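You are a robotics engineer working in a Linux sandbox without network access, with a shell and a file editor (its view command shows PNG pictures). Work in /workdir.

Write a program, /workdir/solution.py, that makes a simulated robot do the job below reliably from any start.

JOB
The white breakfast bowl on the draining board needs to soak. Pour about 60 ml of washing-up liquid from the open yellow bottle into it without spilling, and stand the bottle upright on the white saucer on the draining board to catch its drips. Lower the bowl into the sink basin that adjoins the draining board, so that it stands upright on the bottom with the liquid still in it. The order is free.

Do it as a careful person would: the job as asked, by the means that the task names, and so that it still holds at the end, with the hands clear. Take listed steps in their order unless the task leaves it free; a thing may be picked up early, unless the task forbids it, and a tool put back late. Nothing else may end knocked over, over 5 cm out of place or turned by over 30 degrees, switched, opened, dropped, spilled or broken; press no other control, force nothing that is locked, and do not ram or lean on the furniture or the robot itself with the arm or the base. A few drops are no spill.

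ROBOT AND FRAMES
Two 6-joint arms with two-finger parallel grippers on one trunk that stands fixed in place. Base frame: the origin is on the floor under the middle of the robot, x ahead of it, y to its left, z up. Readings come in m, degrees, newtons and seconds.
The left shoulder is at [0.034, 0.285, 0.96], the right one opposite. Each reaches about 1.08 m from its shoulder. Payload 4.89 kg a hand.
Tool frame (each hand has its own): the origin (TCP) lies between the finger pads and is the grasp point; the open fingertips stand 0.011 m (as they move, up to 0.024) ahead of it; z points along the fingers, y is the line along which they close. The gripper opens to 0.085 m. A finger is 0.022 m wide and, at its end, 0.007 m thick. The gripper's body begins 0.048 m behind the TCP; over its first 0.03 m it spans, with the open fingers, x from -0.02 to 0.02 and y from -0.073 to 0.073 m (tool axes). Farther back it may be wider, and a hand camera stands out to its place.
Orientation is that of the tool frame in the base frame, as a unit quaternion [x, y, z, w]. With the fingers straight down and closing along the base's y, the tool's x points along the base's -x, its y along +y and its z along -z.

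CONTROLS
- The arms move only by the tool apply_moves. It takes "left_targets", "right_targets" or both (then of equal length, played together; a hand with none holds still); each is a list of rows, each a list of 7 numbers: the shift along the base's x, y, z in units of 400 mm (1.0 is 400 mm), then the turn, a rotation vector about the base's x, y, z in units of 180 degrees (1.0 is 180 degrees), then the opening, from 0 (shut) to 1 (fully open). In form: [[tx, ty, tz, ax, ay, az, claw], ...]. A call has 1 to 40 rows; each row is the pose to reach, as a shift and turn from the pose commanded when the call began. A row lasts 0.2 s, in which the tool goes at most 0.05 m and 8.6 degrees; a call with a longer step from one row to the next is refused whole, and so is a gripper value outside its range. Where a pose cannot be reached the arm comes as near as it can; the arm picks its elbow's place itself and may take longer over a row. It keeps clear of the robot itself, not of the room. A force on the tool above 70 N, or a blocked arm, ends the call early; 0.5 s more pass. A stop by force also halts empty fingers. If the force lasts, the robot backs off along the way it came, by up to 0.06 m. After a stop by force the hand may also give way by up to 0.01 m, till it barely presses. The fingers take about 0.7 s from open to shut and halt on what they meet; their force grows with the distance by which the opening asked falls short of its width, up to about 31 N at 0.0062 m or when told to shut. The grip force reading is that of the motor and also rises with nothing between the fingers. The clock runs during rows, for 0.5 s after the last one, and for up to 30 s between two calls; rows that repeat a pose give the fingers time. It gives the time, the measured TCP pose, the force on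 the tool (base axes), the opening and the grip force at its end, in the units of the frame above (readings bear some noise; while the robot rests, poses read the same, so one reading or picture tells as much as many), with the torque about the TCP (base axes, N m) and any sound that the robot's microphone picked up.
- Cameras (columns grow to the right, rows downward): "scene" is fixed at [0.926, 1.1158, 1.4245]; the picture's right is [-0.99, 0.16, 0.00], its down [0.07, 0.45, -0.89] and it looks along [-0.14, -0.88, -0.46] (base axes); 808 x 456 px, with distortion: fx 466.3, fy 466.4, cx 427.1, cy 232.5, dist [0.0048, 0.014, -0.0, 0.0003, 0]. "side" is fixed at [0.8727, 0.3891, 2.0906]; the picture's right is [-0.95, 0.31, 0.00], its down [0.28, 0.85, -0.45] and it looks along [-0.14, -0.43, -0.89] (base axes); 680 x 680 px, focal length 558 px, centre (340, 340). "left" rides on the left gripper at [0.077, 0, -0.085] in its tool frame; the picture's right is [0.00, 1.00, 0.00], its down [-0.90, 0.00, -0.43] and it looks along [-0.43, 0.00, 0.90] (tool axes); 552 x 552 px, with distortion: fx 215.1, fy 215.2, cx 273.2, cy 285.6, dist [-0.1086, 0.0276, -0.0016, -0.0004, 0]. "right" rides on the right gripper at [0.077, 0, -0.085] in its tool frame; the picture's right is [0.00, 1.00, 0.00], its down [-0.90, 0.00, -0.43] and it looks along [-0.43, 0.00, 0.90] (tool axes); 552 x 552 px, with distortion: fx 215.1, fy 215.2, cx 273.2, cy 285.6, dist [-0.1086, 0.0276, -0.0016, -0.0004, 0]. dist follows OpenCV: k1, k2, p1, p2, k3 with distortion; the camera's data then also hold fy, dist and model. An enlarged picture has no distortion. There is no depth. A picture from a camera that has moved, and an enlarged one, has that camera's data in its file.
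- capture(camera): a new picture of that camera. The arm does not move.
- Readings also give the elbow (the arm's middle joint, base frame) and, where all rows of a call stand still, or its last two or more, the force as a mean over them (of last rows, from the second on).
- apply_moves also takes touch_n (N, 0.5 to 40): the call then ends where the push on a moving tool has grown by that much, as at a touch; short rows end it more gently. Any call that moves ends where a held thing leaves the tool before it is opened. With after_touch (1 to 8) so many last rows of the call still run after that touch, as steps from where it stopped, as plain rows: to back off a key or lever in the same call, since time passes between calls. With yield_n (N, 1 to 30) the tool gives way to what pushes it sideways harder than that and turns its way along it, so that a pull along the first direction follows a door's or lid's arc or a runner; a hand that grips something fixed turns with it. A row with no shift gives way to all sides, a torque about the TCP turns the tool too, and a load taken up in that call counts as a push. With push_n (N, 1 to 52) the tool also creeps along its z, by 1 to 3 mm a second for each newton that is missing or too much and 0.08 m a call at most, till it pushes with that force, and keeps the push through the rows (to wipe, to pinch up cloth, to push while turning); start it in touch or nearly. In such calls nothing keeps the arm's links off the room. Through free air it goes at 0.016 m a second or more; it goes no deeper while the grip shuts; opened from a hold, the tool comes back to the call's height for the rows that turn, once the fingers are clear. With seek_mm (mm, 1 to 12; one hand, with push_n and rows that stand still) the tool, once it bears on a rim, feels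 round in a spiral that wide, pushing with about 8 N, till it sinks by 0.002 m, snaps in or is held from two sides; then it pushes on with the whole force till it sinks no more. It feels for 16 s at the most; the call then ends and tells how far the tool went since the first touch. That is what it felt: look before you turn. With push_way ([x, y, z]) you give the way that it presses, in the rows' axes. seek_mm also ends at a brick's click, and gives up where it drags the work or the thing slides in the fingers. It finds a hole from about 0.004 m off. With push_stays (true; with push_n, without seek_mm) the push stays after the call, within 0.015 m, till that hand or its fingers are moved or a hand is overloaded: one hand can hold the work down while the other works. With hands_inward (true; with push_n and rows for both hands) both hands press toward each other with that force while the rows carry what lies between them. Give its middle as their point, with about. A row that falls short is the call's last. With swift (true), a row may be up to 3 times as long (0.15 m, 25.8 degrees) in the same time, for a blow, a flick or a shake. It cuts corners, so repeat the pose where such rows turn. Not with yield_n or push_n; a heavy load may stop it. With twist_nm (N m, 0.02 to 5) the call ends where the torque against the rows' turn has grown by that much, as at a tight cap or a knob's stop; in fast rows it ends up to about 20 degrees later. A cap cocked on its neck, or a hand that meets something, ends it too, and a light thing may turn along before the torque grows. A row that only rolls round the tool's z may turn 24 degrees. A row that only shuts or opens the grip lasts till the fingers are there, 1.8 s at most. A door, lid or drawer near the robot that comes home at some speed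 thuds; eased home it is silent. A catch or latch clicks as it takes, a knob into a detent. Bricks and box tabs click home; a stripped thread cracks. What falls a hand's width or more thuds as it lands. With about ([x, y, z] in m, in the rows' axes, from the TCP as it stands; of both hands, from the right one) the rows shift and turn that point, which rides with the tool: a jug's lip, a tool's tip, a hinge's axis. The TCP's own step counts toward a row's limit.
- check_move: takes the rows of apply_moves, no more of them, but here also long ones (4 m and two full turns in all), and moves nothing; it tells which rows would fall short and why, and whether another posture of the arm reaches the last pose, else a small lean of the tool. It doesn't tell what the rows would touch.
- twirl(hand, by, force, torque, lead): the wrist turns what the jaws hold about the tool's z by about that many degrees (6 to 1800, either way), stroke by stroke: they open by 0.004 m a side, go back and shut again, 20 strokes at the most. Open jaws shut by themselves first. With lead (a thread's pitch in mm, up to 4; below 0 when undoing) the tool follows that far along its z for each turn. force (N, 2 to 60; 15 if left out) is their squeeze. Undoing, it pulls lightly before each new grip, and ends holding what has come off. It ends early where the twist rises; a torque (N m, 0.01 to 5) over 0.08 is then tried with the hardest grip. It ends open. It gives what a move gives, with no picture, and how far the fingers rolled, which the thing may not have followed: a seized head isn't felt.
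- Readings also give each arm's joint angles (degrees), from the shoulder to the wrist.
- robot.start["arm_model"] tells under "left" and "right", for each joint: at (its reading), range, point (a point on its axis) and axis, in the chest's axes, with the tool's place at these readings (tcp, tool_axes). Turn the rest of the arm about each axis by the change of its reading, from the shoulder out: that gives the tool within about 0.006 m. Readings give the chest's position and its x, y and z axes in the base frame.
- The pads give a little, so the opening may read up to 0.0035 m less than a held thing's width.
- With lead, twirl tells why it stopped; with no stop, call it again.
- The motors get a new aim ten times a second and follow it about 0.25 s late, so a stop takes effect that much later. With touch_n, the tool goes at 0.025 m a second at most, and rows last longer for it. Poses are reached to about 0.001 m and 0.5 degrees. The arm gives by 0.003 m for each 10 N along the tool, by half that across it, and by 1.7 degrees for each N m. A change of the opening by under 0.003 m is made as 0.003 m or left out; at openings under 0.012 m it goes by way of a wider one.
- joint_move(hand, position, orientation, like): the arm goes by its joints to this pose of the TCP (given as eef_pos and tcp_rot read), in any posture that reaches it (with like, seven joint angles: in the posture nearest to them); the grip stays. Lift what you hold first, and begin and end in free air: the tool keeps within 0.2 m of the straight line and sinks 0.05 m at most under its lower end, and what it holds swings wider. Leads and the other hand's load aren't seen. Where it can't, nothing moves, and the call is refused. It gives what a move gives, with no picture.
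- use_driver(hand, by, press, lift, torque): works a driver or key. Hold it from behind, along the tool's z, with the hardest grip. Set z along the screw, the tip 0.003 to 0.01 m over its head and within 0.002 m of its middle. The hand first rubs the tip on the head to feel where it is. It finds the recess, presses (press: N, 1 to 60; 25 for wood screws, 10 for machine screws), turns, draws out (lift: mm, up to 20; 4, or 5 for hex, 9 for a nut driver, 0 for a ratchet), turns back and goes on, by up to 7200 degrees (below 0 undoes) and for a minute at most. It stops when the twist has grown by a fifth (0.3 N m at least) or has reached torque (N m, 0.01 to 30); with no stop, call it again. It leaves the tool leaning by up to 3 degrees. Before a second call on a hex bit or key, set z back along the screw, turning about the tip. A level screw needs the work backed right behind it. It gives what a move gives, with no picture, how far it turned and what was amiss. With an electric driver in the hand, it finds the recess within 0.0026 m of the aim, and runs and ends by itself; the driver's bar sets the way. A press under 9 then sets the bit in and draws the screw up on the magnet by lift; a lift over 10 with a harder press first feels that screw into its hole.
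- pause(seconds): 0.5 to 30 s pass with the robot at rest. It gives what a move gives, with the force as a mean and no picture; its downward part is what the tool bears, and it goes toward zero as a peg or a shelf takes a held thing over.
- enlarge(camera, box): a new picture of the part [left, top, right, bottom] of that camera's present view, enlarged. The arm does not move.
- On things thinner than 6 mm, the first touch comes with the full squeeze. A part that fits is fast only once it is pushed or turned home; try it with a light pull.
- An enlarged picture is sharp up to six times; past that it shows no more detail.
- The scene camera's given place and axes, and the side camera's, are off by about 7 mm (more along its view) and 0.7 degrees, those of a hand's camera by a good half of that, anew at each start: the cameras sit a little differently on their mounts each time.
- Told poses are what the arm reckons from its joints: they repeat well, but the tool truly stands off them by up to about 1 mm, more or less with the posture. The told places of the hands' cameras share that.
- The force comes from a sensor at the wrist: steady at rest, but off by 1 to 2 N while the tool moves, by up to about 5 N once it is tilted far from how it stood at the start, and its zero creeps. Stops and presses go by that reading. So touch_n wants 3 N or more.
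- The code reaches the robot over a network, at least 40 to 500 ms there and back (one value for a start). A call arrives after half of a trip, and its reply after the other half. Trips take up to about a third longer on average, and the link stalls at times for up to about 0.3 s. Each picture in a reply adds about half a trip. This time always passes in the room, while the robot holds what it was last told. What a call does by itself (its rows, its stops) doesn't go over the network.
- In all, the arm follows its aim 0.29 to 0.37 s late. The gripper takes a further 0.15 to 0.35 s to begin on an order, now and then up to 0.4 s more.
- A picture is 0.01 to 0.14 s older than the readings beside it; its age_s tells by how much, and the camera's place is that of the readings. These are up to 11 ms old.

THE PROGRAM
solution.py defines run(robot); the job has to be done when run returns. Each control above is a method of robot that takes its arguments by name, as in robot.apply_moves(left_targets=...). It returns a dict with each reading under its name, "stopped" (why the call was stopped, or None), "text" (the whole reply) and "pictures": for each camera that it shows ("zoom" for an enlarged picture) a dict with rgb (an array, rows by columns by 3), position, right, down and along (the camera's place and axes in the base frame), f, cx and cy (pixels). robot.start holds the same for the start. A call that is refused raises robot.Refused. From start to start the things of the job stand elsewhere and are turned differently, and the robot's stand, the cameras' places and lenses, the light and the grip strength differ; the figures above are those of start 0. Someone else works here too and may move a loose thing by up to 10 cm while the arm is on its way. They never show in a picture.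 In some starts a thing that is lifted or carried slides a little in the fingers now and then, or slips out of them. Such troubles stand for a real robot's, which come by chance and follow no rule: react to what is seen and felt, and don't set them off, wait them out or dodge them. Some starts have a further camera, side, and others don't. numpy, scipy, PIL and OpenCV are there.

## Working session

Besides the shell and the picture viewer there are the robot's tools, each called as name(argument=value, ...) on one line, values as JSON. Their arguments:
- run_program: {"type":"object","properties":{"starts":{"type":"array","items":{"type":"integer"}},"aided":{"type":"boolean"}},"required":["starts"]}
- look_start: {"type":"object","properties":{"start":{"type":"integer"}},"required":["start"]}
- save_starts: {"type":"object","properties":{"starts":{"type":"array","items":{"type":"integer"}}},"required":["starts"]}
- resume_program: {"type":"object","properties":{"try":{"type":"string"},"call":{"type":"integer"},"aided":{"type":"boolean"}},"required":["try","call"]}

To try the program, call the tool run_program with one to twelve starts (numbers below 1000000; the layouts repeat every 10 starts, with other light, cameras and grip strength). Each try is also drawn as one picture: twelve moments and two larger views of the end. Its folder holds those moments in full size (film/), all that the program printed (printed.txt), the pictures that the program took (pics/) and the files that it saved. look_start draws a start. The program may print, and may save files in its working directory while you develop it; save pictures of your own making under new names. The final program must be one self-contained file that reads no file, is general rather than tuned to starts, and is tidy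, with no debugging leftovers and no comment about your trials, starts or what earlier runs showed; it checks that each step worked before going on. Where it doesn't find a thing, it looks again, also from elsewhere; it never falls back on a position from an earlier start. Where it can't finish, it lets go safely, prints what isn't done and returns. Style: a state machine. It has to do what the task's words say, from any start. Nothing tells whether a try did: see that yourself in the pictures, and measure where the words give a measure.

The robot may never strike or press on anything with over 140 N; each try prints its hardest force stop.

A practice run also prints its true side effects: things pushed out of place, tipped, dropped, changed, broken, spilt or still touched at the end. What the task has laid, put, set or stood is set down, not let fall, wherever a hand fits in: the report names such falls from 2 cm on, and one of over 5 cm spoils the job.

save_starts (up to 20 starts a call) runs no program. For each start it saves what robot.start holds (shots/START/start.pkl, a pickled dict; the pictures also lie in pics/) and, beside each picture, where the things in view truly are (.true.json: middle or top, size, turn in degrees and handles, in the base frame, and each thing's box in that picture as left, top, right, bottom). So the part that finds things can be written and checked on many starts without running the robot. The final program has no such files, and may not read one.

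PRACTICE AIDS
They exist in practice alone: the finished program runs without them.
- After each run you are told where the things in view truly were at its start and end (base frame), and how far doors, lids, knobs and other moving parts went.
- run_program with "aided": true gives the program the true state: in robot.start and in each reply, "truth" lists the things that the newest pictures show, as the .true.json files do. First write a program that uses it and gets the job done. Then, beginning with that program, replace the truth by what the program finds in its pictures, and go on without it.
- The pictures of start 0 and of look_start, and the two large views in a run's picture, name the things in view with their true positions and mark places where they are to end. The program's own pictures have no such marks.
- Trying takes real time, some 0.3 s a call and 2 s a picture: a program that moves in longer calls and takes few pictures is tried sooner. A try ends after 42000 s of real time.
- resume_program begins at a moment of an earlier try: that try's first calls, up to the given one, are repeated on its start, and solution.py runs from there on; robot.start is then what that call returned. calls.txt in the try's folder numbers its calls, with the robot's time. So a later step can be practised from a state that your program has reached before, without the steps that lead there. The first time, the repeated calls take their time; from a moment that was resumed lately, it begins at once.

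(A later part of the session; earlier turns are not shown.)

View /workdir/dev/slips_022.png

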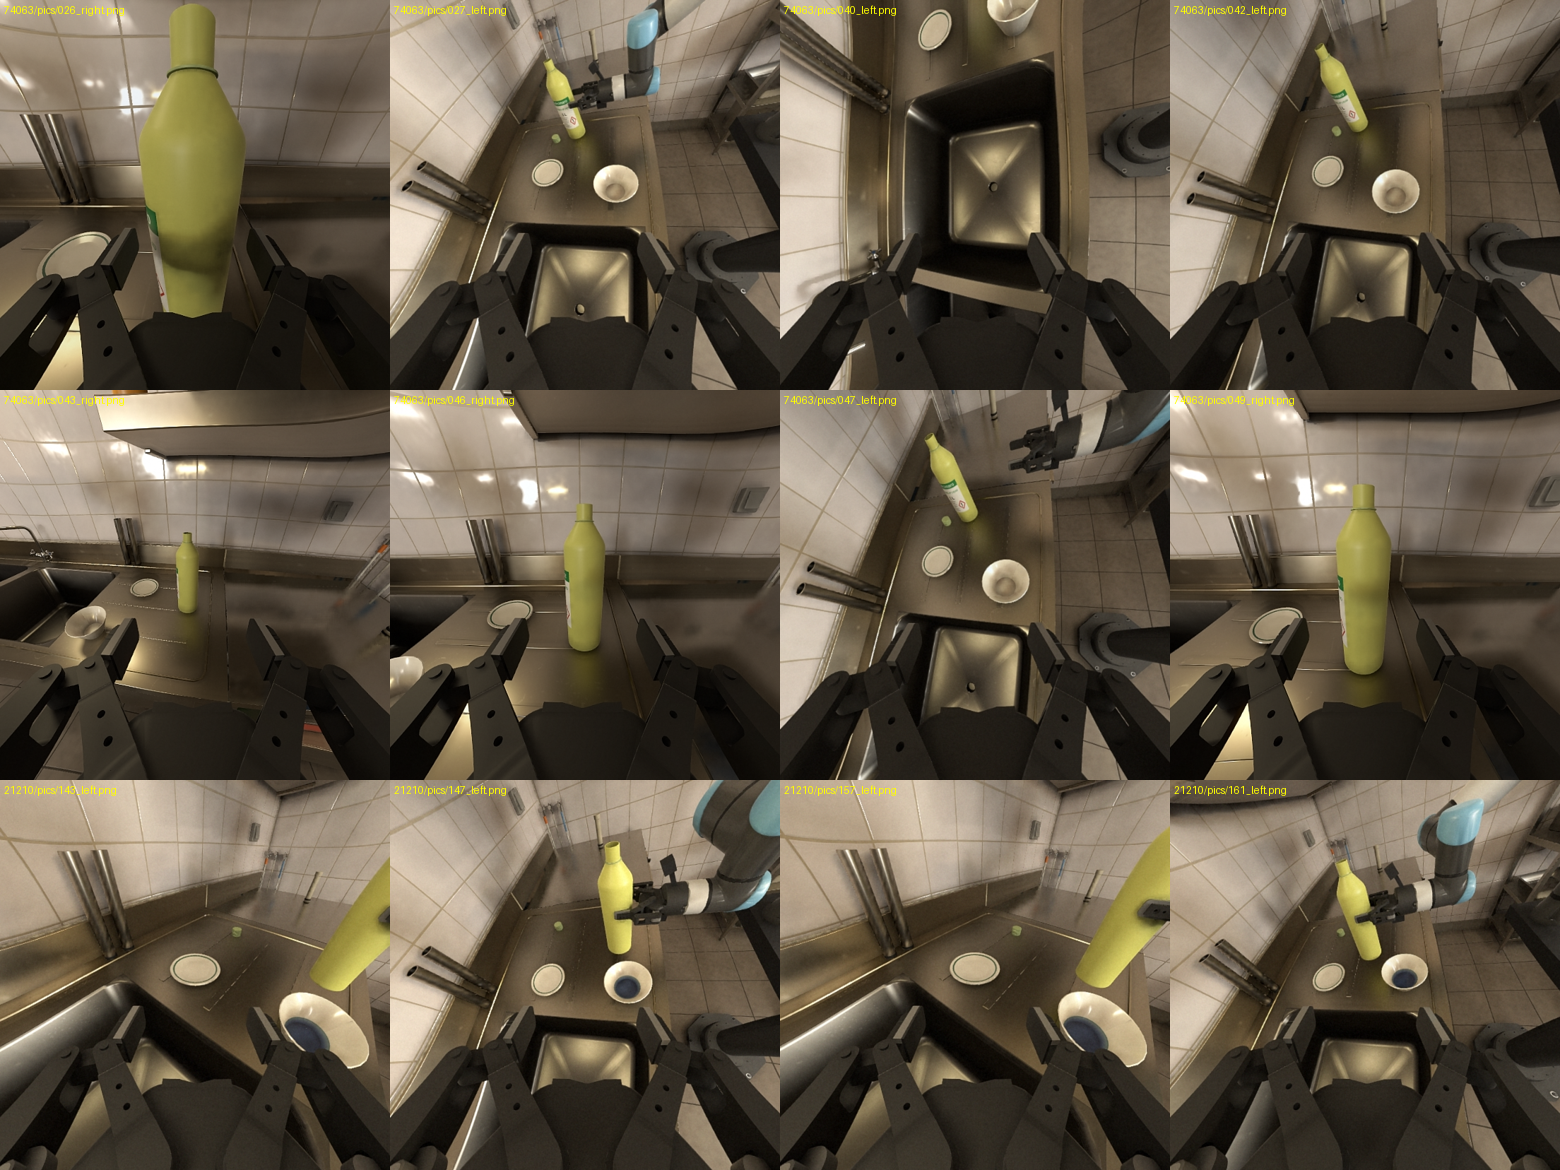

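View /workdir/dev/ends_022.png

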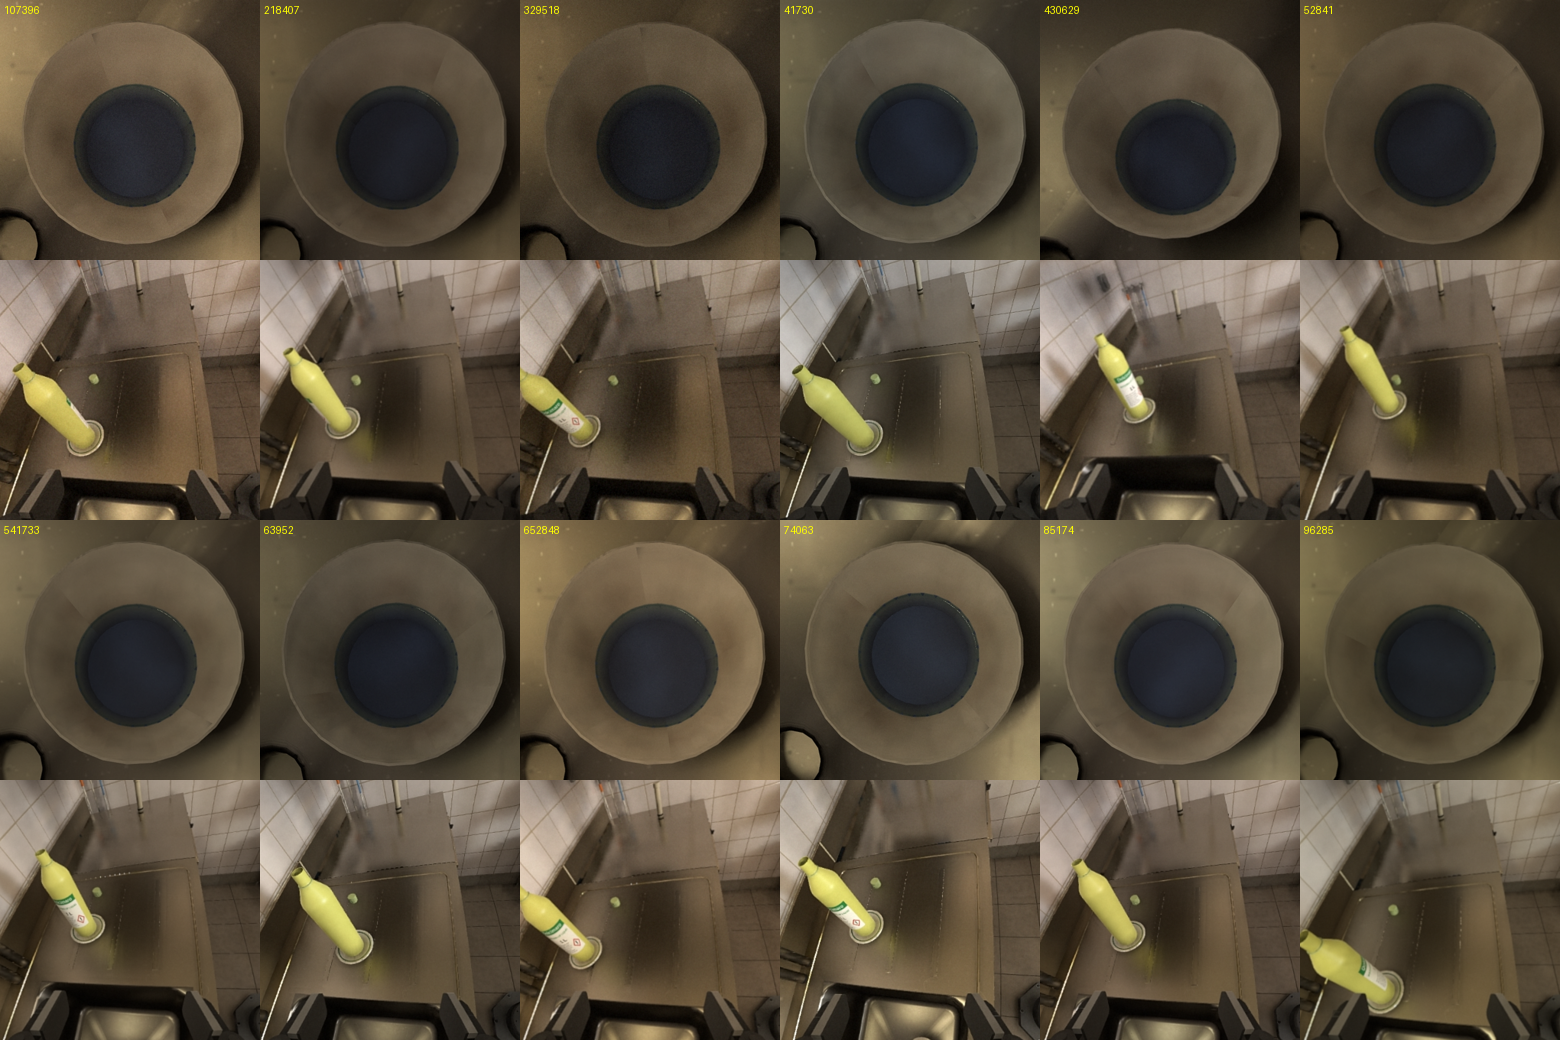

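```bash
cd /workdir && python - <<'E'
from PIL import Image
a=[Image.open(f'runs/022_start74063/film/{n}.png').convert('RGB') for n in ('01_22s','02_39s','03_51s')]
print(a[0].size)
w,h=a[0].size
s=Image.new('RGB',(w*2,h*2))
for i,im in enumerate(a): s.paste(im,((i%2)*w,(i//2)*h))
s.save('dev/slip_74063.png')
E
cat runs/022_start74063/printed.txt
```

```text
(640, 400)
take_bottle: stopped in row 8 (right hand): the held thing left the tool; the commanded pose is now the measured one
done: about 60 ml poured into the bowl (58 ml measured)
done: bottle stood upright on the saucer
done: bowl stood upright in the basin with its liquid
```

View /workdir/dev/slip_74063.png

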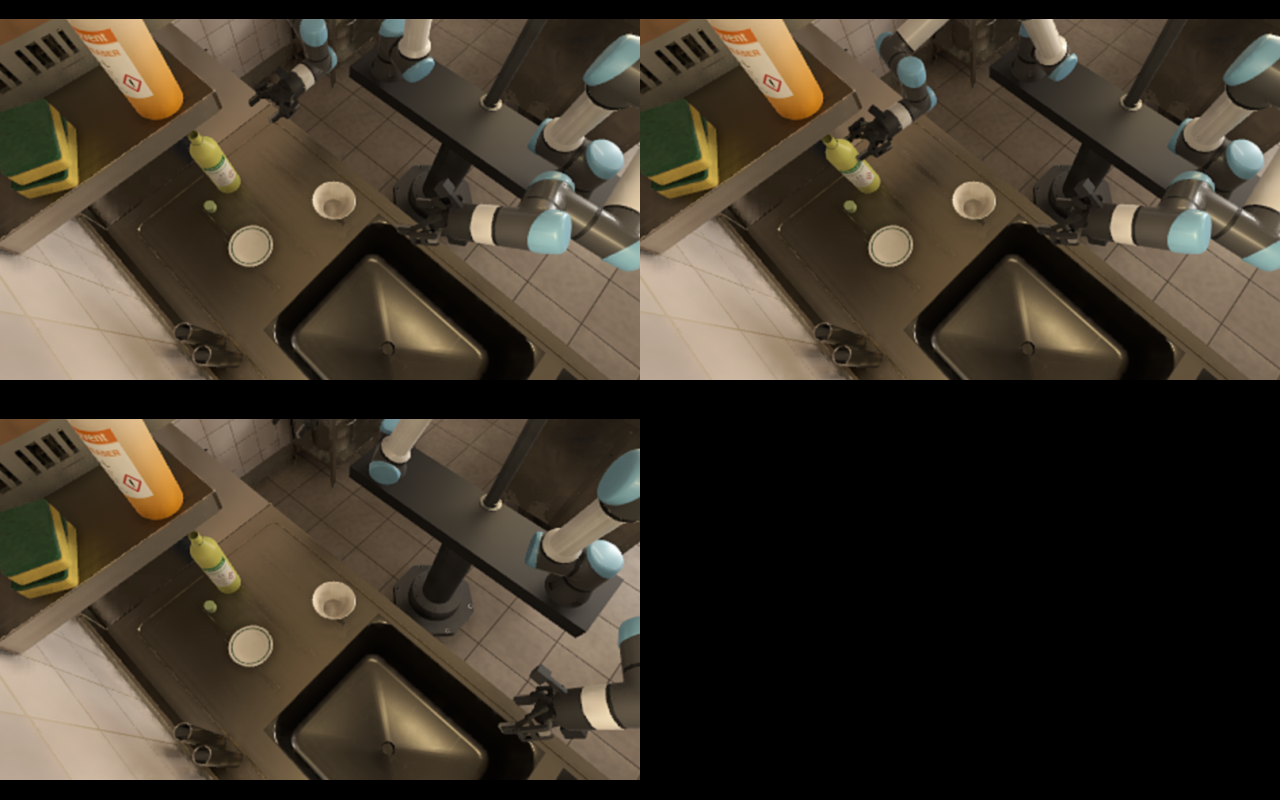

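```bash
cd /workdir && cmp solution.py dev/final_0929c.py && cat > solution.py <<'E'
import numpy as np
from scipy.spatial.transform import Rotation
def run(robot):
    def show(tag, r):
        R=Rotation.from_quat(r["right_tcp_rot"]).as_matrix(); p=np.array(r["right_eef_pos"])
        c=robot.capture(camera="right")
        t=[x for x in c.get("truth",[]) if "bottle" in str(x.get("name"))]
        print(tag, "t",r["time_s"],"open",r["right_opening"],"gf",r["right_gripper_force"],"F",r["right_ft_force"],"T",r["right_ft_torque"],r["stopped"])
        print("   tcp",p,"z",R[:,2].round(3),"x",R[:,0].round(3))
        if t:
            m=np.array(t[0]["middle"]); print("   bottle",m,"in tool",(R.T@(m-p)).round(4), {k:v for k,v in t[0].items() if k not in("middle","name","box")})
        robot.capture(camera="left")
    show("start", robot.start)
    for i in range(8):
        r=robot.apply_moves(right_targets=[[0,0,0.003/0.4,0,0,0,0],[0,0,0.006/0.4,0,0,0,0]])
        show(f"lift{i}", r)
E
```

```text
(no output)
```

resume_program(try="runs/022_start74063", call=26, aided=true)

```text
start 74063: the program crashed; ended at 37 s after 1 calls; force stops 0; side effects: yellow soap is still touched; picture: runs/023_start74063/film.png
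truly, at the start (base frame, m): washing-up liquid bottle middle [0.911, -0.429, 1.031], turned 170.0 degrees; breakfast bowl middle [0.724, -0.108, 0.914], turned -58.0 degrees; saucer middle [0.997, -0.202, 0.89], turned 82.0 degrees; right sink bowl top [0.885, 0.315, 0.56], turned -90.0 degrees
truly, at the end (base frame, m): washing-up liquid bottle middle [0.911, -0.429, 1.031], turned 170.0 degrees; breakfast bowl middle [0.724, -0.108, 0.914], turned -58.0 degrees; saucer middle [0.997, -0.202, 0.89], turned 82.0 degrees; right sink bowl top [0.885, 0.315, 0.56], turned -90.0 degrees; washing-up liquid bottle cap middle [1.0, -0.4, 0.893], turned -90.0 degrees
truly, parts that move: sink tap spout turns from -75 (shut) to 75 (open) degrees: -24 at the start, -24 to -24 on the way, -24 at the end
start t 36.6 open 0.0744 gf 22.4 F [0.8, 0.5, -0.1] T [-0.09, 0.03, -0.15] None
   tcp [ 0.9039 -0.4283  1.0381] z [ 0.999 -0.011 -0.048] x [0.048 0.003 0.999]
Traceback (most recent call last):
  File "solution.py", line 13, in run
    show("start", robot.start)
    ~~~~^^^^^^^^^^^^^^^^^^^^^^
  File "solution.py", line 11, in show
    m=np.array(t[0]["middle"]); print("   bottle",m,"in tool",(R.T@(m-p)).round(4), {k:v for k,v in t[0].items() if k not in("middle","name","box")})
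               ~~~~^^^^^^^^^^
KeyError: 'middle'
```

```bash
cd /workdir && python - <<'E'
s=open('solution.py').read()
s=s.replace('''t=[x for x in c.get("truth",[]) if "bottle" in str(x.get("name"))]''','''t=[x for x in c.get("truth",[]) if str(x.get("name")).endswith("bottle")]''')
s=s.replace('''m=np.array(t[0]["middle"]); print("   bottle",m,"in tool",(R.T@(m-p)).round(4), {k:v for k,v in t[0].items() if k not in("middle","name","box")})''','''m=np.array([v for k,v in t[0].items() if "mid" in k or "cent" in k][0]); print("   bottle in tool",(R.T@(m-p)).round(4), t[0])''')
open('solution.py','w').write(s)
E
cat $(ls shots/*/*.true.json shots/*/pics/*.true.json 2>/dev/null | head -1) | head -c 700
```

```text
{"time_s": 0.0, "things": [{"name": "washing-up liquid bottle", "centre": [0.928, -0.38, 1.03], "size": [0.078, 0.078, 0.298], "yaw": 13.0, "tilt": 1, "foot_top_z": [0.879, 1.18], "box": [-19, 372, 82, 460]}, {"name": "breakfast bowl", "centre": [0.697, -0.044, 0.913], "size": [0.136, 0.129, 0.064], "yaw": -72.0, "tilt": 2, "foot_top_z": [0.878, 0.948], "box": [110, 299, 179, 359]}, {"name": "saucer", "centre": [0.983, -0.074, 0.888], "size": [0.136, 0.136, 0.016], "yaw": -105.0, "tilt": 0, "foot_top_z": [0.88, 0.896], "box": [163, 389, 198, 421]}, {"name": "right sink bowl", "top": [0.885, 0.365, 0.56], "size": [0.54, 0.43], "yaw": -90.0}]}
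```

resume_program(try="runs/022_start74063", call=26, aided=true)

```text
start 74063: the program ran to its end; ended at 49 s after 26 calls; force stops 0; side effects: yellow soap is still touched; picture: runs/024_start74063/film.png
truly, at the start (base frame, m): washing-up liquid bottle middle [0.911, -0.429, 1.031], turned 170.0 degrees; breakfast bowl middle [0.724, -0.108, 0.914], turned -58.0 degrees; saucer middle [0.997, -0.202, 0.89], turned 82.0 degrees; right sink bowl top [0.885, 0.315, 0.56], turned -90.0 degrees
truly, at the end (base frame, m): washing-up liquid bottle middle [0.912, -0.429, 1.078], turned 170.0 degrees; breakfast bowl middle [0.724, -0.108, 0.914], turned -58.0 degrees; saucer middle [0.997, -0.202, 0.89], turned 82.0 degrees; right sink bowl top [0.885, 0.315, 0.56], turned -90.0 degrees; washing-up liquid bottle cap middle [1.0, -0.4, 0.893], turned -90.0 degrees
44 gf 22.2 F [2.2, 0.2, -6.3] T [-0.08, 0.03, -0.1] None
   tcp [ 0.9039 -0.4281  1.0503] z [ 0.999 -0.011 -0.051] x [0.051 0.003 0.999]
   bottle in tool [-0.0069 -0.0002  0.0085] {'name': 'washing-up liquid bottle', 'centre': [0.912, -0.428, 1.043], 'size': [0.078, 0.078, 0.298], 'yaw': 170.0, 'tilt': 5, 'foot_top_z': [0.891, 1.195]}
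lift2 t 41.1 open 0.0744 gf 22.7 F [1.9, 0.6, -6.3] T [-0.07, 0.03, -0.15] None
   tcp [ 0.9045 -0.4283  1.0559] z [ 0.999 -0.011 -0.051] x [0.051 0.003 0.999]
   bottle in tool [-0.0075  0.0006  0.0079] {'name': 'washing-up liquid bottle', 'centre': [0.912, -0.429, 1.048], 'size': [0.078, 0.078, 0.298], 'yaw': 170.0, 'tilt': 4, 'foot_top_z': [0.896, 1.2]}
lift3 t 42.7 open 0.0744 gf 23.0 F [1.8, 0.7, -6.4] T [-0.07, 0.01, -0.18] None
   tcp [ 0.9041 -0.4279  1.0616] z [ 0.999 -0.011 -0.051] x [0.051 0.003 0.999]
   bottle in tool [-0.0072 -0.      0.0083] {'name': 'washing-up liquid bottle', 'centre': [0.912, -0.428, 1.054], 'size': [0.078, 0.078, 0.298], 'yaw': 170.0, 'tilt': 4, 'foot_top_z': [0.902, 1.206]}
lift4 t 44.2 open 0.0744 gf 22.2 F [2.3, 0.6, -6.3] T [-0.08, 0.02, -0.15] None
   tcp [ 0.9042 -0.428   1.0682] z [ 0.999 -0.011 -0.051] x [0.051 0.003 0.999]
   bottle in tool [-0.0068 -0.0001  0.0082] {'name': 'washing-up liquid bottle', 'centre': [0.912, -0.428, 1.061], 'size': [0.078, 0.078, 0.298], 'yaw': 170.0, 'tilt': 4, 'foot_top_z': [0.908, 1.213]}
lift5 t 45.7 open 0.0744 gf 22.3 F [1.7, 0.6, -6.3] T [-0.06, 0.03, -0.16] None
   tcp [ 0.9048 -0.4283  1.0738] z [ 0.999 -0.011 -0.051] x [0.051 0.003 0.999]
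   bottle in tool [-0.0074 -0.0004  0.0076] {'name': 'washing-up liquid bottle', 'centre': [0.912, -0.428, 1.066], 'size': [0.078, 0.078, 0.298], 'yaw': 170.0, 'tilt': 4, 'foot_top_z': [0.914, 1.218]}
lift6 t 47.3 open 0.0744 gf 22.2 F [1.8, 0.2, -6.3] T [-0.06, 0.04, -0.09] None
   tcp [ 0.9043 -0.4277  1.0795] z [ 0.999 -0.014 -0.051] x [0.051 0.002 0.999]
   bottle in tool [-0.0071  0.0002  0.0081] {'name': 'washing-up liquid bottle', 'centre': [0.912, -0.428, 1.072], 'size': [0.078, 0.078, 0.298], 'yaw': 170.0, 'tilt': 4, 'foot_top_z': [0.92, 1.224]}
lift7 t 48.8 open 0.0744 gf 21.9 F [2.3, 0.7, -6.5] T [-0.05, 0.02, -0.17] None
   tcp [ 0.9039 -0.4286  1.0856] z [ 0.999 -0.014 -0.051] x [0.051 0.002 0.999]
   bottle in tool [-0.0072  0.0003  0.0085] {'name': 'washing-up liquid bottle', 'centre': [0.912, -0.429, 1.078], 'size': [0.078, 0.078, 0.298], 'yaw': 170.0, 'tilt': 4, 'foot_top_z': [0.926, 1.23]}
```

```bash
cd /workdir && cp dev/final_0929c.py solution.py; ls dev | tr '\n' ' '; grep -ln "def ik\|def fk" dev/*.py
```

```text
basins.pkl bowls.pkl build.sh data.py doses_013_018.pkl dry.py dry2.py e1.py e2.py e3.py e4.py e5.py e6.py ends.py ends_020.png ends_021.png ends_022.png final_0929c.py fing.pkl holds.pkl lib0.py mk_bowls.py montage.py pre.py scale.py slip_74063.png slips_022.png src_0929a src_0929b src_0929c summ.py t_b44.py t_basin.py t_basin2.py t_basin3.py t_basin4.py t_bh.py t_bh2.py t_bowl.py t_dbg.py t_dip.py t_exit.py t_find.py t_fine.py t_fing.py t_flip.py t_gauge.py t_gauge2.py t_gauge3.py t_grip.py t_hold.py t_kin.py t_liq.py t_liq2.py t_m.py t_pol.py t_prof.py t_prof2.py t_reach.py t_rect.py t_shelf.py t_sink.py t_sink2.py t_surv.py t_tilt.py t_tilt2.py t_tilt3.py t_tilt4.py t_tilt5.py wrap.py x1.py x2.py dev/lib0.py
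```

```bash
cd /workdir && cat dev/t_reach.py; grep -n "def \|^class " dev/lib0.py; cat dev/dry.py; cat dev/build.sh; sed -n 1,80p dev/wrap.py
```

```text
exec(open('dev/lib0.py').read())
import json,glob
def hd(a,pitch=0): a=np.radians(a); p=np.radians(pitch); return np.array([np.cos(a)*np.cos(p),np.sin(a)*np.cos(p),-np.sin(p)])
for n in range(10):
    s=pickle.load(open(f'shots/{n}/start.pkl','rb')); K=Kin(s,'right')
    T={}
    for f in glob.glob(f'shots/{n}/pics/*.true.json'):
        d=json.load(open(f)); d=d['things'] if isinstance(d,dict) and 'things' in d else d
        for t in d: T[t['name']]=t
    sc=np.array(T['saucer']['centre']); bw=np.array(T['breakfast bowl']['centre']); bt=np.array(T['washing-up liquid bottle']['centre'])
    a=np.degrees(np.arctan2(sc[1]+0.42,sc[0]-0.06)); r=np.hypot(sc[1]+0.42,sc[0]-0.06)
    print(n,'saucer',sc[:2],'r %.3f'%r,'bowl',bw[:2],'bottle',bt[:2],T['washing-up liquid bottle']['tilt'],'L',s['left_eef_pos'],'R',s['right_eef_pos'],s['right_tcp_rot'],s['left_tcp_rot'])
    if n in (0,8):
      for z in (1.04,1.09):
        for da in (-10,0,7,14,20):
            out=[]
            for pitch in (4,0,-2,-4,-8):
                q=[-10,40,0,60,-10,-80,0]; best=0
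                for rr in np.arange(0.98,1.12,0.002):
                    p=np.array([0.06,-0.42,z])+rr*hd(a); q,e=K.ik(p,frame(hd(a+da,pitch),UP),q,80)
                    if e>3e-4: break
                    best=rr
                out.append(round(best,3))
            print('   ',z,da,out,q.round(0))
5:def unit(v): v=np.asarray(v,float); return v/np.linalg.norm(v)
6:def rv(axis,deg): return Rot.from_rotvec(unit(axis)*np.radians(deg)).as_matrix()
7:def frame(z,x):
9:class Kin:
10:    def __init__(s,start,side):
15:    def fk(s,q):
21:    def ik(s,p,R,q0,n=60):
32:class Bot:
33:    def __init__(s,robot):
37:    def meas(s,h): return np.array(s.last[h+'_eef_pos']),Rot.from_quat(s.last[h+'_tcp_rot']).as_matrix()
38:    def got(s,r,tag=''):
44:    def path(s,h,poses,claw=None,**kw):
54:    def line(s,a,b,v=0.04,w=7):
58:    def move(s,h,p=None,R=None,v=0.04,w=7,claw=None,**kw):
61:    def jmove(s,h,p,R,like=None):
65:    def cap(s,c,tag=''): return s.got(s.r.capture(camera=c),'cap '+c+' '+tag)
66:    def pause(s,t): return s.got(s.r.pause(seconds=t),'pause')
67:    def thing(s,n):
69:    def dump(s,f='log.pkl'): pickle.dump(s.log,open(f,'wb'))
70:def pK(p): return np.array([[p['f'],0,p['cx']],[0,p.get('fy',p['f']),p['cy']],[0,0,1.0]]),np.array(p.get('dist',np.zeros(5)),float)
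71:def pR(p): return np.array([p['right'],p['down'],p['along']],float)
72:def project(p,X):
75:def rays(p,uv):
78:def triang(obs):
83:def onplane(p,uv,z):
85:def boxof(p,X,pad=0):
89:def circle(c,r,n=24):
92:def campic(b,h):
95:def lookpose(cam,target,top,above=0):
DIP_DEPTH=2.0; LEARNING=0.0; BRINK_RANGE=(-7.0,10.0); _cnt=[0]; _pour=Job.pour
def _dry(self):
    _cnt[0]+=1
    if _cnt[0]<=5: _pour(self); return self.pour
    globals()['WANTED']=0
    return self.end_pouring
_dry.__name__='pour'
Job.pour=_dry
#!/bin/bash
# dev/build.sh [override.py] : solution.py with the logging wrapper;  dev/build.sh final : the plain program
cd /workdir
if [ "$1" = final ]; then cat src/*.py > solution.py; else
{ cat src/*.py; echo; echo "_DEV=r'''"; [ -n "$1" ] && cat "$1"; echo "'''"; cat dev/wrap.py; } > solution.py; fi
python3 -m py_compile solution.py && wc -l solution.py; rm -rf __pycache__


# ======================= development wrapper
import time, pickle as _pk, functools as _ft, zlib as _zl
np.set_printoptions(precision=4, suppress=True, linewidth=220)
class _Proxy:
    def __init__(s,r): s.r=r; s.start=r.start; s.Refused=r.Refused; s.log=[]; s.truth={}; s.state=''; s.t=0; s.T0=time.time(); s.see(r.start); s.last=r.start
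    def see(s,r):
        for t in r.get('truth') or []: s.truth[t['name']]=t
    def __getattr__(s,n):
        f=getattr(s.r,n)
        def g(**kw):
            t=time.time(); r=f(**kw); dt=time.time()-t; s.see(r); t0=s.t; s.t=r.get('time_s',s.t); s.dt=dt
            if 'time_s' in r: s.last=r
            s.log.append((s.state,n,kw,r,dt))
            if dt>8+4*(s.t-t0) and s.state!="pour": print('   slow call',len(s.log),n,'%.0f s real'%dt,'t',s.t)
            if r.get('stopped') and 'as much as was asked' not in r['stopped']: print('   stopped',len(s.log),r['stopped'][:110])
            extra=[l for l in r['text'].split('\n') if any(w in l for w in('sound','heard','reach','micro')) and n!='check_move']
            if extra: print('   note',len(s.log),extra)
            return r
        return g
_N={'bottle':('washing-up liquid bottle',0.149),'bowl':('breakfast bowl',0.032),'saucer':('saucer',0.008),'basin':('right sink bowl',0)}
_P=None
def _err(name,pose):
    t=_P.truth.get(_N[name][0])
    if t is None: return 'at %s tilt %.1f'%(pose.p,angle_between(pose.axis,UP))
    return 'err %s tilt %.1f/%s'%(((pose.carry(_N[name][1]*UP)-np.array(t.get('centre',t.get('top'))))*1e3).round(1),angle_between(pose.axis,UP),t.get('tilt'))
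_fit0=fit_outline; _last=[None]
def fit_outline(*a,**k):
    _last[0]=_fit0(*a,**k); return _last[0]
_fih0=fit_in_hand
def fit_in_hand(*a,**k):
    _last[0]=_fih0(*a,**k); return _last[0]
def _sup(): return 'sup %.2f vis %.2f'%(_last[0].support,_last[0].visible)
def _wrap_thing(n):
    f=getattr(Thing,n)
    def g(self,*a,**k):
        try: f(self,*a,**k)
        except Setback:
            print('   ',n,self.name,'FAILED',_sup(),_err(self.name,_last[0].pose),'old',_err(self.name,self.pose) if self.pose else None); raise
        if _P.state !='pour': print('   ',n,self.name,_err(self.name,self.pose),_sup() if n!='find' else '')
    setattr(Thing,n,g)
_wrap_thing('find'); _wrap_thing('confirm')
_cbh=Job.see_bottle_hold
def _check_bottle_hold(self,*a):
    try: return _cbh(self,*a)
    finally: print('    hold',_err('bottle',self.bottle.pose),_sup(),'hold',self.right.hold.p,self.right.hold.axis,'open',self.right.opening)
Job.see_bottle_hold=_check_bottle_hold
_cwh=Job.check_bowl_hold
def _check_bowl_hold(self,*a):
    try: return _cwh(self,*a)
    finally: print('    bowl hold nominal',_err('bowl',self.bowl.pose),'fit',_err('bowl',_last[0].pose),_sup(),'open',self.left.opening)
Job.check_bowl_hold=_check_bowl_hold
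exec(_DEV)
def _wrap_state(n):
    f=getattr(Job,n)
    @_ft.wraps(f)
    def g(self):
        global _J
        _J=self; _P.state=n; print('==',n,'call',len(_P.log),'t',_P.t,'real %.0f'%(time.time()-_P.T0),'amount %.1f'%self.amount,'brink +%.2f'%self.brink+' w %.2f'%self.weight if n=='pour' else '',flush=True); return f(self)
    setattr(Job,n,g)
for _n in 'prepare survey take_bottle aim_bottle pour end_pouring stand_bottle take_bowl carry_bowl lower_bowl inspect recover secure_bottle give_up'.split():
    if hasattr(Job,_n): _wrap_state(_n)
_run=run
def run(robot):
    global _P
    _P=_Proxy(robot)
    import sys,io,re
    out,sys.stdout=sys.stdout,open('dev.txt','w',buffering=1)
    try: _run(_P)
    except Exception as e:
        import traceback; traceback.print_exc(file=sys.stdout); print('crash: %r'%e)
    finally:
        sys.stdout.close(); sys.stdout=out; _pk.dump(_P.log,open('log.pkl','wb'))
        T=open('dev.txt').read().split('\n')
        for l in [l for l in T if re.match(r'[a-z_]+: |NOT|   (note|stopped)',l) and not l.startswith('done')][:6]: print(l[:110])
        print('real %.0f'%(time.time()-_P.T0),'t',_P.t,'amount %.1f'%_J.amount)
```

```bash
cd /workdir && timeout 550 python dev/t_reach.py 2>&1 | cut -c1-170
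```

```text
0 saucer [ 0.983 -0.074] r 0.986 bowl [ 0.697 -0.044] bottle [ 0.928 -0.38 ] 1 L [0.5264, 0.1929, 1.1764] R [0.3913, -0.6275, 1.2427] [0.0, 1.0, 0.0, 0.0] [0.0, 1.0, 0.0,
    1.04 -10 [np.float64(1.032), np.float64(1.044), np.float64(1.05), np.float64(1.054), np.float64(1.062)] [ 14.  79.   0.   2.  -2. -94.  -1.]
    1.04 0 [np.float64(1.038), np.float64(1.048), np.float64(1.054), np.float64(1.058), np.float64(1.068)] [ 11.  80.   0.   2.  -2. -81.   1.]
    1.04 7 [np.float64(1.034), np.float64(1.046), np.float64(1.052), np.float64(1.056), np.float64(1.066)] [  9.  80.   0.   2.  -2. -72.   3.]
    1.04 14 [np.float64(1.028), np.float64(1.04), np.float64(1.046), np.float64(1.05), np.float64(1.06)] [  7.  80.   0.   2.  -1. -63.   4.]
    1.04 20 [np.float64(1.018), np.float64(1.03), np.float64(1.036), np.float64(1.042), np.float64(1.052)] [  6.  80.   0.   2.  -1. -56.   6.]
    1.09 -10 [np.float64(1.018), np.float64(1.032), np.float64(1.038), np.float64(1.042), np.float64(1.052)] [ 14.  76.   0.   2.  -6. -93.  -0.]
    1.09 0 [np.float64(1.024), np.float64(1.036), np.float64(1.042), np.float64(1.048), np.float64(1.056)] [ 11.  75.   0.   2.  -5. -81.   1.]
    1.09 7 [np.float64(1.02), np.float64(1.034), np.float64(1.04), np.float64(1.046), np.float64(1.056)] [  9.  77.   0.   2.  -6. -72.   3.]
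    1.09 14 [np.float64(1.014), np.float64(1.026), np.float64(1.032), np.float64(1.038), np.float64(1.05)] [  7.  77.   0.   2.  -5. -63.   4.]
    1.09 20 [np.float64(1.004), np.float64(1.018), np.float64(1.024), np.float64(1.03), np.float64(1.042)] [  5.  77.   0.   2.  -4. -55.   6.]
1 saucer [ 0.999 -0.219] r 0.960 bowl [ 0.733 -0.097] bottle [ 0.701 -0.257] 3 L [0.3739, 0.1042, 1.2789] R [0.3733, -0.6392, 1.1805] [0.0, 1.0, 0.0, 0.0] [0.0, 1.0, 0.0,
2 saucer [ 0.942 -0.116] r 0.933 bowl [ 0.726 -0.137] bottle [ 0.791 -0.27 ] 0 L [0.4457, 0.1629, 1.2433] R [0.4809, -0.2879, 1.2499] [0.0, 1.0, 0.0, 0.0] [-0.001, 1.0, 0
3 saucer [ 0.997 -0.202] r 0.962 bowl [ 0.724 -0.108] bottle [ 0.911 -0.429] 4 L [0.5247, 0.1984, 1.1767] R [0.3583, -0.6549, 1.2217] [-0.001, 1.0, 0.0, 0.0] [0.0, 1.0, 0
4 saucer [ 0.989 -0.165] r 0.963 bowl [ 0.787 -0.012] bottle [ 0.784 -0.221] 0 L [0.3657, 0.1292, 1.2558] R [0.4151, -0.2286, 1.2738] [0.0, 1.0, 0.0, 0.0] [0.001, 1.0, 0.
5 saucer [0.96  0.036] r 1.009 bowl [ 0.683 -0.033] bottle [ 0.761 -0.262] 6 L [0.4963, 0.2608, 1.1777] R [0.4079, -0.6025, 1.1831] [0.001, 1.0, 0.0, 0.0] [0.0, 1.0, 0.0,
6 saucer [ 0.973 -0.075] r 0.976 bowl [ 0.739 -0.029] bottle [ 0.697 -0.336] 2 L [0.3654, 0.131, 1.2571] R [0.4382, -0.1829, 1.2446] [0.001, 1.0, -0.001, -0.001] [0.0, 1.
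7 saucer [ 1.009 -0.137] r 0.990 bowl [ 0.774 -0.119] bottle [ 0.783 -0.403] 1 L [0.3763, 0.095, 1.2275] R [0.4271, -0.2056, 1.2639] [0.0, 1.0, 0.0, 0.0] [0.0, 1.0, 0.0, 
8 saucer [ 1.064 -0.105] r 1.052 bowl [ 0.761 -0.09 ] bottle [ 0.697 -0.326] 1 L [0.4584, 0.1221, 1.2141] R [0.4803, -0.2886, 1.2364] [0.0, 1.0, 0.0, 0.0] [0.0, 1.0, 0.0,
    1.04 -10 [np.float64(1.032), np.float64(1.044), np.float64(1.05), np.float64(1.054), np.float64(1.062)] [ 11.  79.   0.   2.  -2. -94.  -0.]
    1.04 0 [np.float64(1.038), np.float64(1.048), np.float64(1.054), np.float64(1.058), np.float64(1.068)] [  8.  80.   0.   2.  -2. -81.   1.]
    1.04 7 [np.float64(1.034), np.float64(1.046), np.float64(1.052), np.float64(1.056), np.float64(1.066)] [  6.  80.   0.   2.  -2. -72.   3.]
    1.04 14 [np.float64(1.028), np.float64(1.04), np.float64(1.046), np.float64(1.05), np.float64(1.06)] [  4.  80.   0.   2.  -1. -63.   4.]
    1.04 20 [np.float64(1.018), np.float64(1.03), np.float64(1.036), np.float64(1.042), np.float64(1.052)] [  3.  80.   0.   2.  -0. -56.   6.]
    1.09 -10 [np.float64(1.018), np.float64(1.032), np.float64(1.038), np.float64(1.042), np.float64(1.052)] [ 11.  76.   0.   2.  -6. -93.  -0.]
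    1.09 0 [np.float64(1.024), np.float64(1.036), np.float64(1.042), np.float64(1.048), np.float64(1.056)] [  8.  75.   0.   2.  -5. -81.   1.]
    1.09 7 [np.float64(1.02), np.float64(1.034), np.float64(1.04), np.float64(1.046), np.float64(1.056)] [  6.  77.   0.   2.  -6. -72.   3.]
    1.09 14 [np.float64(1.014), np.float64(1.026), np.float64(1.034), np.float64(1.038), np.float64(1.05)] [  4.  77.   0.   2.  -5. -63.   4.]
    1.09 20 [np.float64(1.004), np.float64(1.018), np.float64(1.024), np.float64(1.03), np.float64(1.042)] [  2.  77.   0.   2.  -4. -55.   6.]
9 saucer [ 0.954 -0.194] r 0.922 bowl [ 0.706 -0.264] bottle [ 0.761 -0.462] 4 L [0.4564, 0.1284, 1.185] R [0.3433, -0.6797, 1.1966] [0.0, 1.0, 0.0, 0.0] [0.0, 1.0, -0.00
```

```bash
cd /workdir && cmp solution.py runs/022_start74063/solution.py && cmp solution.py runs/020_start100/solution.py && echo identical
```

```text
identical
```

run_program(starts=[700110,711221,722332,733443,744554,755665,766776,777887,788998,799009,800115,811222])

```text
start 700110: the program ran to its end; ended at 226 s after 128 calls; force stops 0; side effects: none; picture: runs/025_start700110/film.png
truly, at the start (base frame, m): washing-up liquid bottle middle [0.928, -0.38, 1.03], turned 13.0 degrees; breakfast bowl middle [0.697, -0.044, 0.913], turned -72.0 degrees; saucer middle [0.983, -0.074, 0.888], turned -105.0 degrees; right sink bowl top [0.885, 0.365, 0.56], turned -90.0 degrees
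truly, at the end (base frame, m): washing-up liquid bottle middle [0.986, -0.074, 1.037], turned 36.0 degrees; breakfast bowl middle [0.794, 0.291, 0.592], turned -177.0 degrees; saucer middle [0.983, -0.074, 0.888], turned -105.0 degrees; right sink bowl top [0.885, 0.365, 0.56], turned -90.0 degrees
done: about 60 ml poured into the bowl (59 ml measured)
done: bottle stood upright on the saucer
done: bowl stood upright in the basin with its liquid

start 711221: the program ran to its end; ended at 242 s after 129 calls; force stops 0; side effects: none; picture: runs/025_start711221/film.png
truly, at the start (base frame, m): washing-up liquid bottle middle [0.701, -0.257, 1.03], turned 79.0 degrees; breakfast bowl middle [0.733, -0.097, 0.914], turned 25.0 degrees; saucer middle [0.999, -0.219, 0.89], turned 104.0 degrees; right sink bowl top [0.885, 0.365, 0.56], turned -90.0 degrees
truly, at the end (base frame, m): washing-up liquid bottle middle [0.993, -0.216, 1.038], turned 84.0 degrees; breakfast bowl middle [0.794, 0.3, 0.592], turned -78.0 degrees; saucer middle [0.999, -0.219, 0.89], turned 104.0 degrees; right sink bowl top [0.885, 0.365, 0.56], turned -90.0 degrees
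done: about 60 ml poured into the bowl (58 ml measured)
done: bottle stood upright on the saucer
done: bowl stood upright in the basin with its liquid

start 722332: the program ran to its end; ended at 308 s after 144 calls; force stops 0; side effects: none; picture: runs/025_start722332/film.png
truly, at the start (base frame, m): washing-up liquid bottle middle [0.791, -0.27, 1.029], turned -5.0 degrees; breakfast bowl middle [0.726, -0.137, 0.914], turned 4.0 degrees; saucer middle [0.942, -0.116, 0.888], turned -172.0 degrees; right sink bowl top [0.885, 0.365, 0.56], turned -90.0 degrees
truly, at the end (base frame, m): washing-up liquid bottle middle [0.944, -0.113, 1.037], turned 3.0 degrees; breakfast bowl middle [0.797, 0.293, 0.592], turned -92.0 degrees; saucer middle [0.942, -0.116, 0.888], turned -172.0 degrees; right sink bowl top [0.885, 0.365, 0.56], turned -90.0 degrees
truly, parts that move: sink tap spout turns from -75 (shut) to 75 (open) degrees: -24 at the start, -24 to -24 on the way, -24 at the end
aim_bottle: stopped in row 3 (right hand): the force on the tool changed by as much as was asked; the commanded pose now lies on the row's line, as far along as the tool got
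done: about 60 ml poured into the bowl (59 ml measured)
done: bottle stood upright on the saucer
done: bowl stood upright in the basin with its liquid

start 733443: the program ran to its end; ended at 218 s after 128 calls; force stops 0; side effects: none; picture: runs/025_start733443/film.png
truly, at the start (base frame, m): washing-up liquid bottle middle [0.911, -0.429, 1.031], turned 170.0 degrees; breakfast bowl middle [0.724, -0.108, 0.914], turned -58.0 degrees; saucer middle [0.997, -0.202, 0.89], turned 82.0 degrees; right sink bowl top [0.885, 0.315, 0.56], turned -90.0 degrees
truly, at the end (base frame, m): washing-up liquid bottle middle [0.992, -0.203, 1.038], turned -177.0 degrees; breakfast bowl middle [0.796, 0.244, 0.592], turned -157.0 degrees; saucer middle [0.997, -0.202, 0.89], turned 82.0 degrees; right sink bowl top [0.885, 0.315, 0.56], turned -90.0 degrees
truly, parts that move: sink tap spout turns from -75 (shut) to 75 (open) degrees: -24 at the start, -24 to -24 on the way, -24 at the end
done: about 60 ml poured into the bowl (60 ml measured)
done: bottle stood upright on the saucer
done: bowl stood upright in the basin with its liquid

start 744554: the program ran to its end; ended at 385 s after 256 calls; force stops 0; side effects: none; picture: runs/025_start744554/film.png
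truly, at the start (base frame, m): washing-up liquid bottle middle [0.784, -0.221, 1.029], turned 53.0 degrees; breakfast bowl middle [0.787, -0.012, 0.912], turned -143.0 degrees; saucer middle [0.989, -0.165, 0.889], turned 53.0 degrees; right sink bowl top [0.885, 0.365, 0.56], turned -90.0 degrees
truly, at the end (base frame, m): washing-up liquid bottle middle [0.982, -0.159, 1.038], turned 35.0 degrees; breakfast bowl middle [0.796, 0.296, 0.592], turned 104.0 degrees; saucer middle [0.989, -0.165, 0.889], turned 53.0 degrees; right sink bowl top [0.885, 0.365, 0.56], turned -90.0 degrees
truly, parts that move: sink tap spout turns from -75 (shut) to 75 (open) degrees: -24 at the start, -24 to -24 on the way, -24 at the end
take_bottle: the bottle has slid too far in the fingers
take_bottle: the bottle has slid too far in the fingers
secure_bottle: the bottle finds no footing, so the hand keeps hold of it
secure_bottle: the bottle is not to be seen in the hand
secure_bottle: the bottle finds no footing, so the hand keeps hold of it
take_bottle: the bottle has slid too far in the fingers
secure_bottle: stopped in row 7 (right hand): the held thing left the tool; the commanded pose is now the measured one
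done: about 60 ml poured into the bowl (59 ml measured)
done: bottle stood upright on the saucer
done: bowl stood upright in the basin with its liquid

start 755665: the program ran to its end; ended at 252 s after 134 calls; force stops 0; side effects: none; picture: runs/025_start755665/film.png
truly, at the start (base frame, m): washing-up liquid bottle middle [0.761, -0.262, 1.031], turned -53.0 degrees; breakfast bowl middle [0.683, -0.033, 0.912], turned -30.0 degrees; saucer middle [0.96, 0.036, 0.888], turned -125.0 degrees; right sink bowl top [0.885, 0.415, 0.56], turned -90.0 degrees
truly, at the end (base frame, m): washing-up liquid bottle middle [0.96, 0.039, 1.037], turned -40.0 degrees; breakfast bowl middle [0.798, 0.347, 0.592], turned -130.0 degrees; saucer middle [0.96, 0.036, 0.888], turned -125.0 degrees; right sink bowl top [0.885, 0.415, 0.56], turned -90.0 degrees
done: about 60 ml poured into the bowl (58 ml measured)
done: bottle stood upright on the saucer
done: bowl stood upright in the basin with its liquid

start 766776: the program ran to its end; ended at 238 s after 133 calls; force stops 0; side effects: none; picture: runs/025_start766776/film.png
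truly, at the start (base frame, m): washing-up liquid bottle middle [0.697, -0.336, 1.03], turned -38.0 degrees; breakfast bowl middle [0.739, -0.029, 0.914], turned 104.0 degrees; saucer middle [0.973, -0.075, 0.888], turned 63.0 degrees; right sink bowl top [0.885, 0.365, 0.56], turned -90.0 degrees
truly, at the end (base frame, m): washing-up liquid bottle middle [0.972, -0.072, 1.037], turned -25.0 degrees; breakfast bowl middle [0.794, 0.297, 0.592], turned -3.0 degrees; saucer middle [0.973, -0.075, 0.888], turned 63.0 degrees; right sink bowl top [0.885, 0.365, 0.56], turned -90.0 degrees
done: about 60 ml poured into the bowl (58 ml measured)
done: bottle stood upright on the saucer
done: bowl stood upright in the basin with its liquid

start 777887: the program ran to its end; ended at 220 s after 134 calls; force stops 0; side effects: none; picture: runs/025_start777887/film.png
truly, at the start (base frame, m): washing-up liquid bottle middle [0.783, -0.403, 1.029], turned 96.0 degrees; breakfast bowl middle [0.774, -0.119, 0.913], turned -141.0 degrees; saucer middle [1.009, -0.137, 0.89], turned -34.0 degrees; right sink bowl top [0.885, 0.365, 0.56], turned -90.0 degrees
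truly, at the end (base frame, m): washing-up liquid bottle middle [1.001, -0.134, 1.039], turned 111.0 degrees; breakfast bowl middle [0.797, 0.296, 0.592], turned 120.0 degrees; saucer middle [1.009, -0.137, 0.89], turned -34.0 degrees; right sink bowl top [0.885, 0.365, 0.56], turned -90.0 degrees
done: about 60 ml poured into the bowl (59 ml measured)
done: bottle stood upright on the saucer
done: bowl stood upright in the basin with its liquid

start 788998: the program ran to its end; ended at 491 s after 267 calls; force stops 0; side effects: none; picture: runs/025_start788998/film.png
truly, at the start (base frame, m): washing-up liquid bottle middle [0.697, -0.326, 1.03], turned -161.0 degrees; breakfast bowl middle [0.761, -0.09, 0.914], turned 80.0 degrees; saucer middle [1.064, -0.105, 0.89], turned -50.0 degrees; right sink bowl top [0.885, 0.365, 0.56], turned -90.0 degrees
truly, at the end (base frame, m): washing-up liquid bottle middle [1.072, -0.104, 1.038], turned -148.0 degrees; breakfast bowl middle [0.793, 0.296, 0.592], turned -39.0 degrees; saucer middle [1.064, -0.105, 0.89], turned -50.0 degrees; right sink bowl top [0.885, 0.365, 0.56], turned -90.0 degrees
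truly, parts that move: sink tap spout turns from -75 (shut) to 75 (open) degrees: -24 at the start, -24 to -24 on the way, -24 at the end
take_bottle: the bottle has slid too far in the fingers
take_bottle: the bottle has slid too far in the fingers
aim_bottle: the bowl is not where it was
pour: the bottle has slid too far in the fingers
done: about 60 ml poured into the bowl (59 ml measured)
done: bottle stood upright on the saucer
done: bowl stood upright in the basin with its liquid

start 799009: the program ran to its end; ended at 269 s after 134 calls; force stops 0; side effects: none; picture: runs/025_start799009/film.png
truly, at the start (base frame, m): washing-up liquid bottle middle [0.761, -0.462, 1.031], turned -145.0 degrees; breakfast bowl middle [0.706, -0.264, 0.913], turned 115.0 degrees; saucer middle [0.954, -0.194, 0.888], turned 45.0 degrees; right sink bowl top [0.885, 0.315, 0.56], turned -90.0 degrees
truly, at the end (base frame, m): washing-up liquid bottle middle [0.952, -0.189, 1.037], turned -125.0 degrees; breakfast bowl middle [0.796, 0.252, 0.592], turned 22.0 degrees; saucer middle [0.954, -0.194, 0.888], turned 45.0 degrees; right sink bowl top [0.885, 0.315, 0.56], turned -90.0 degrees
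truly, parts that move: sink tap spout turns from -75 (shut) to 75 (open) degrees: -24 at the start, -24 to -24 on the way, -24 at the end
done: about 60 ml poured into the bowl (59 ml measured)
done: bottle stood upright on the saucer
done: bowl stood upright in the basin with its liquid

start 800115: the program ran to its end; ended at 214 s after 129 calls; force stops 0; side effects: none; picture: runs/025_start800115/film.png
truly, at the start (base frame, m): washing-up liquid bottle middle [0.747, -0.262, 1.031], turned -53.0 degrees; breakfast bowl middle [0.683, -0.033, 0.912], turned -30.0 degrees; saucer middle [0.96, 0.036, 0.888], turned -125.0 degrees; right sink bowl top [0.885, 0.415, 0.56], turned -90.0 degrees
truly, at the end (base frame, m): washing-up liquid bottle middle [0.961, 0.036, 1.037], turned -41.0 degrees; breakfast bowl middle [0.799, 0.349, 0.592], turned -131.0 degrees; saucer middle [0.96, 0.036, 0.888], turned -125.0 degrees; right sink bowl top [0.885, 0.415, 0.56], turned -90.0 degrees
done: about 60 ml poured into the bowl (58 ml measured)
done: bottle stood upright on the saucer
done: bowl stood upright in the basin with its liquid

start 811222: the program ran to its end; ended at 359 s after 207 calls; force stops 0; side effects: none; picture: runs/025_start811222/film.png
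truly, at the start (base frame, m): washing-up liquid bottle middle [0.791, -0.27, 1.029], turned -5.0 degrees; breakfast bowl middle [0.726, -0.137, 0.914], turned 4.0 degrees; saucer middle [0.942, -0.116, 0.888], turned -172.0 degrees; right sink bowl top [0.885, 0.365, 0.56], turned -90.0 degrees
truly, at the end (base frame, m): washing-up liquid bottle middle [0.943, -0.115, 1.037], turned 4.0 degrees; breakfast bowl middle [0.799, 0.293, 0.592], turned -93.0 degrees; saucer middle [0.942, -0.116, 0.888], turned -172.0 degrees; right sink bowl top [0.885, 0.365, 0.56], turned -90.0 degrees
truly, parts that move: sink tap spout turns from -75 (shut) to 75 (open) degrees: -24 at the start, -24 to -24 on the way, -24 at the end
take_bottle: the bottle has slid too far in the fingers
stand_bottle: the bottle has slid too far in the fingers
done: about 60 ml poured into the bowl (61 ml measured)
done: bottle stood upright on the saucer
done: bowl stood upright in the basin with its liquid
```

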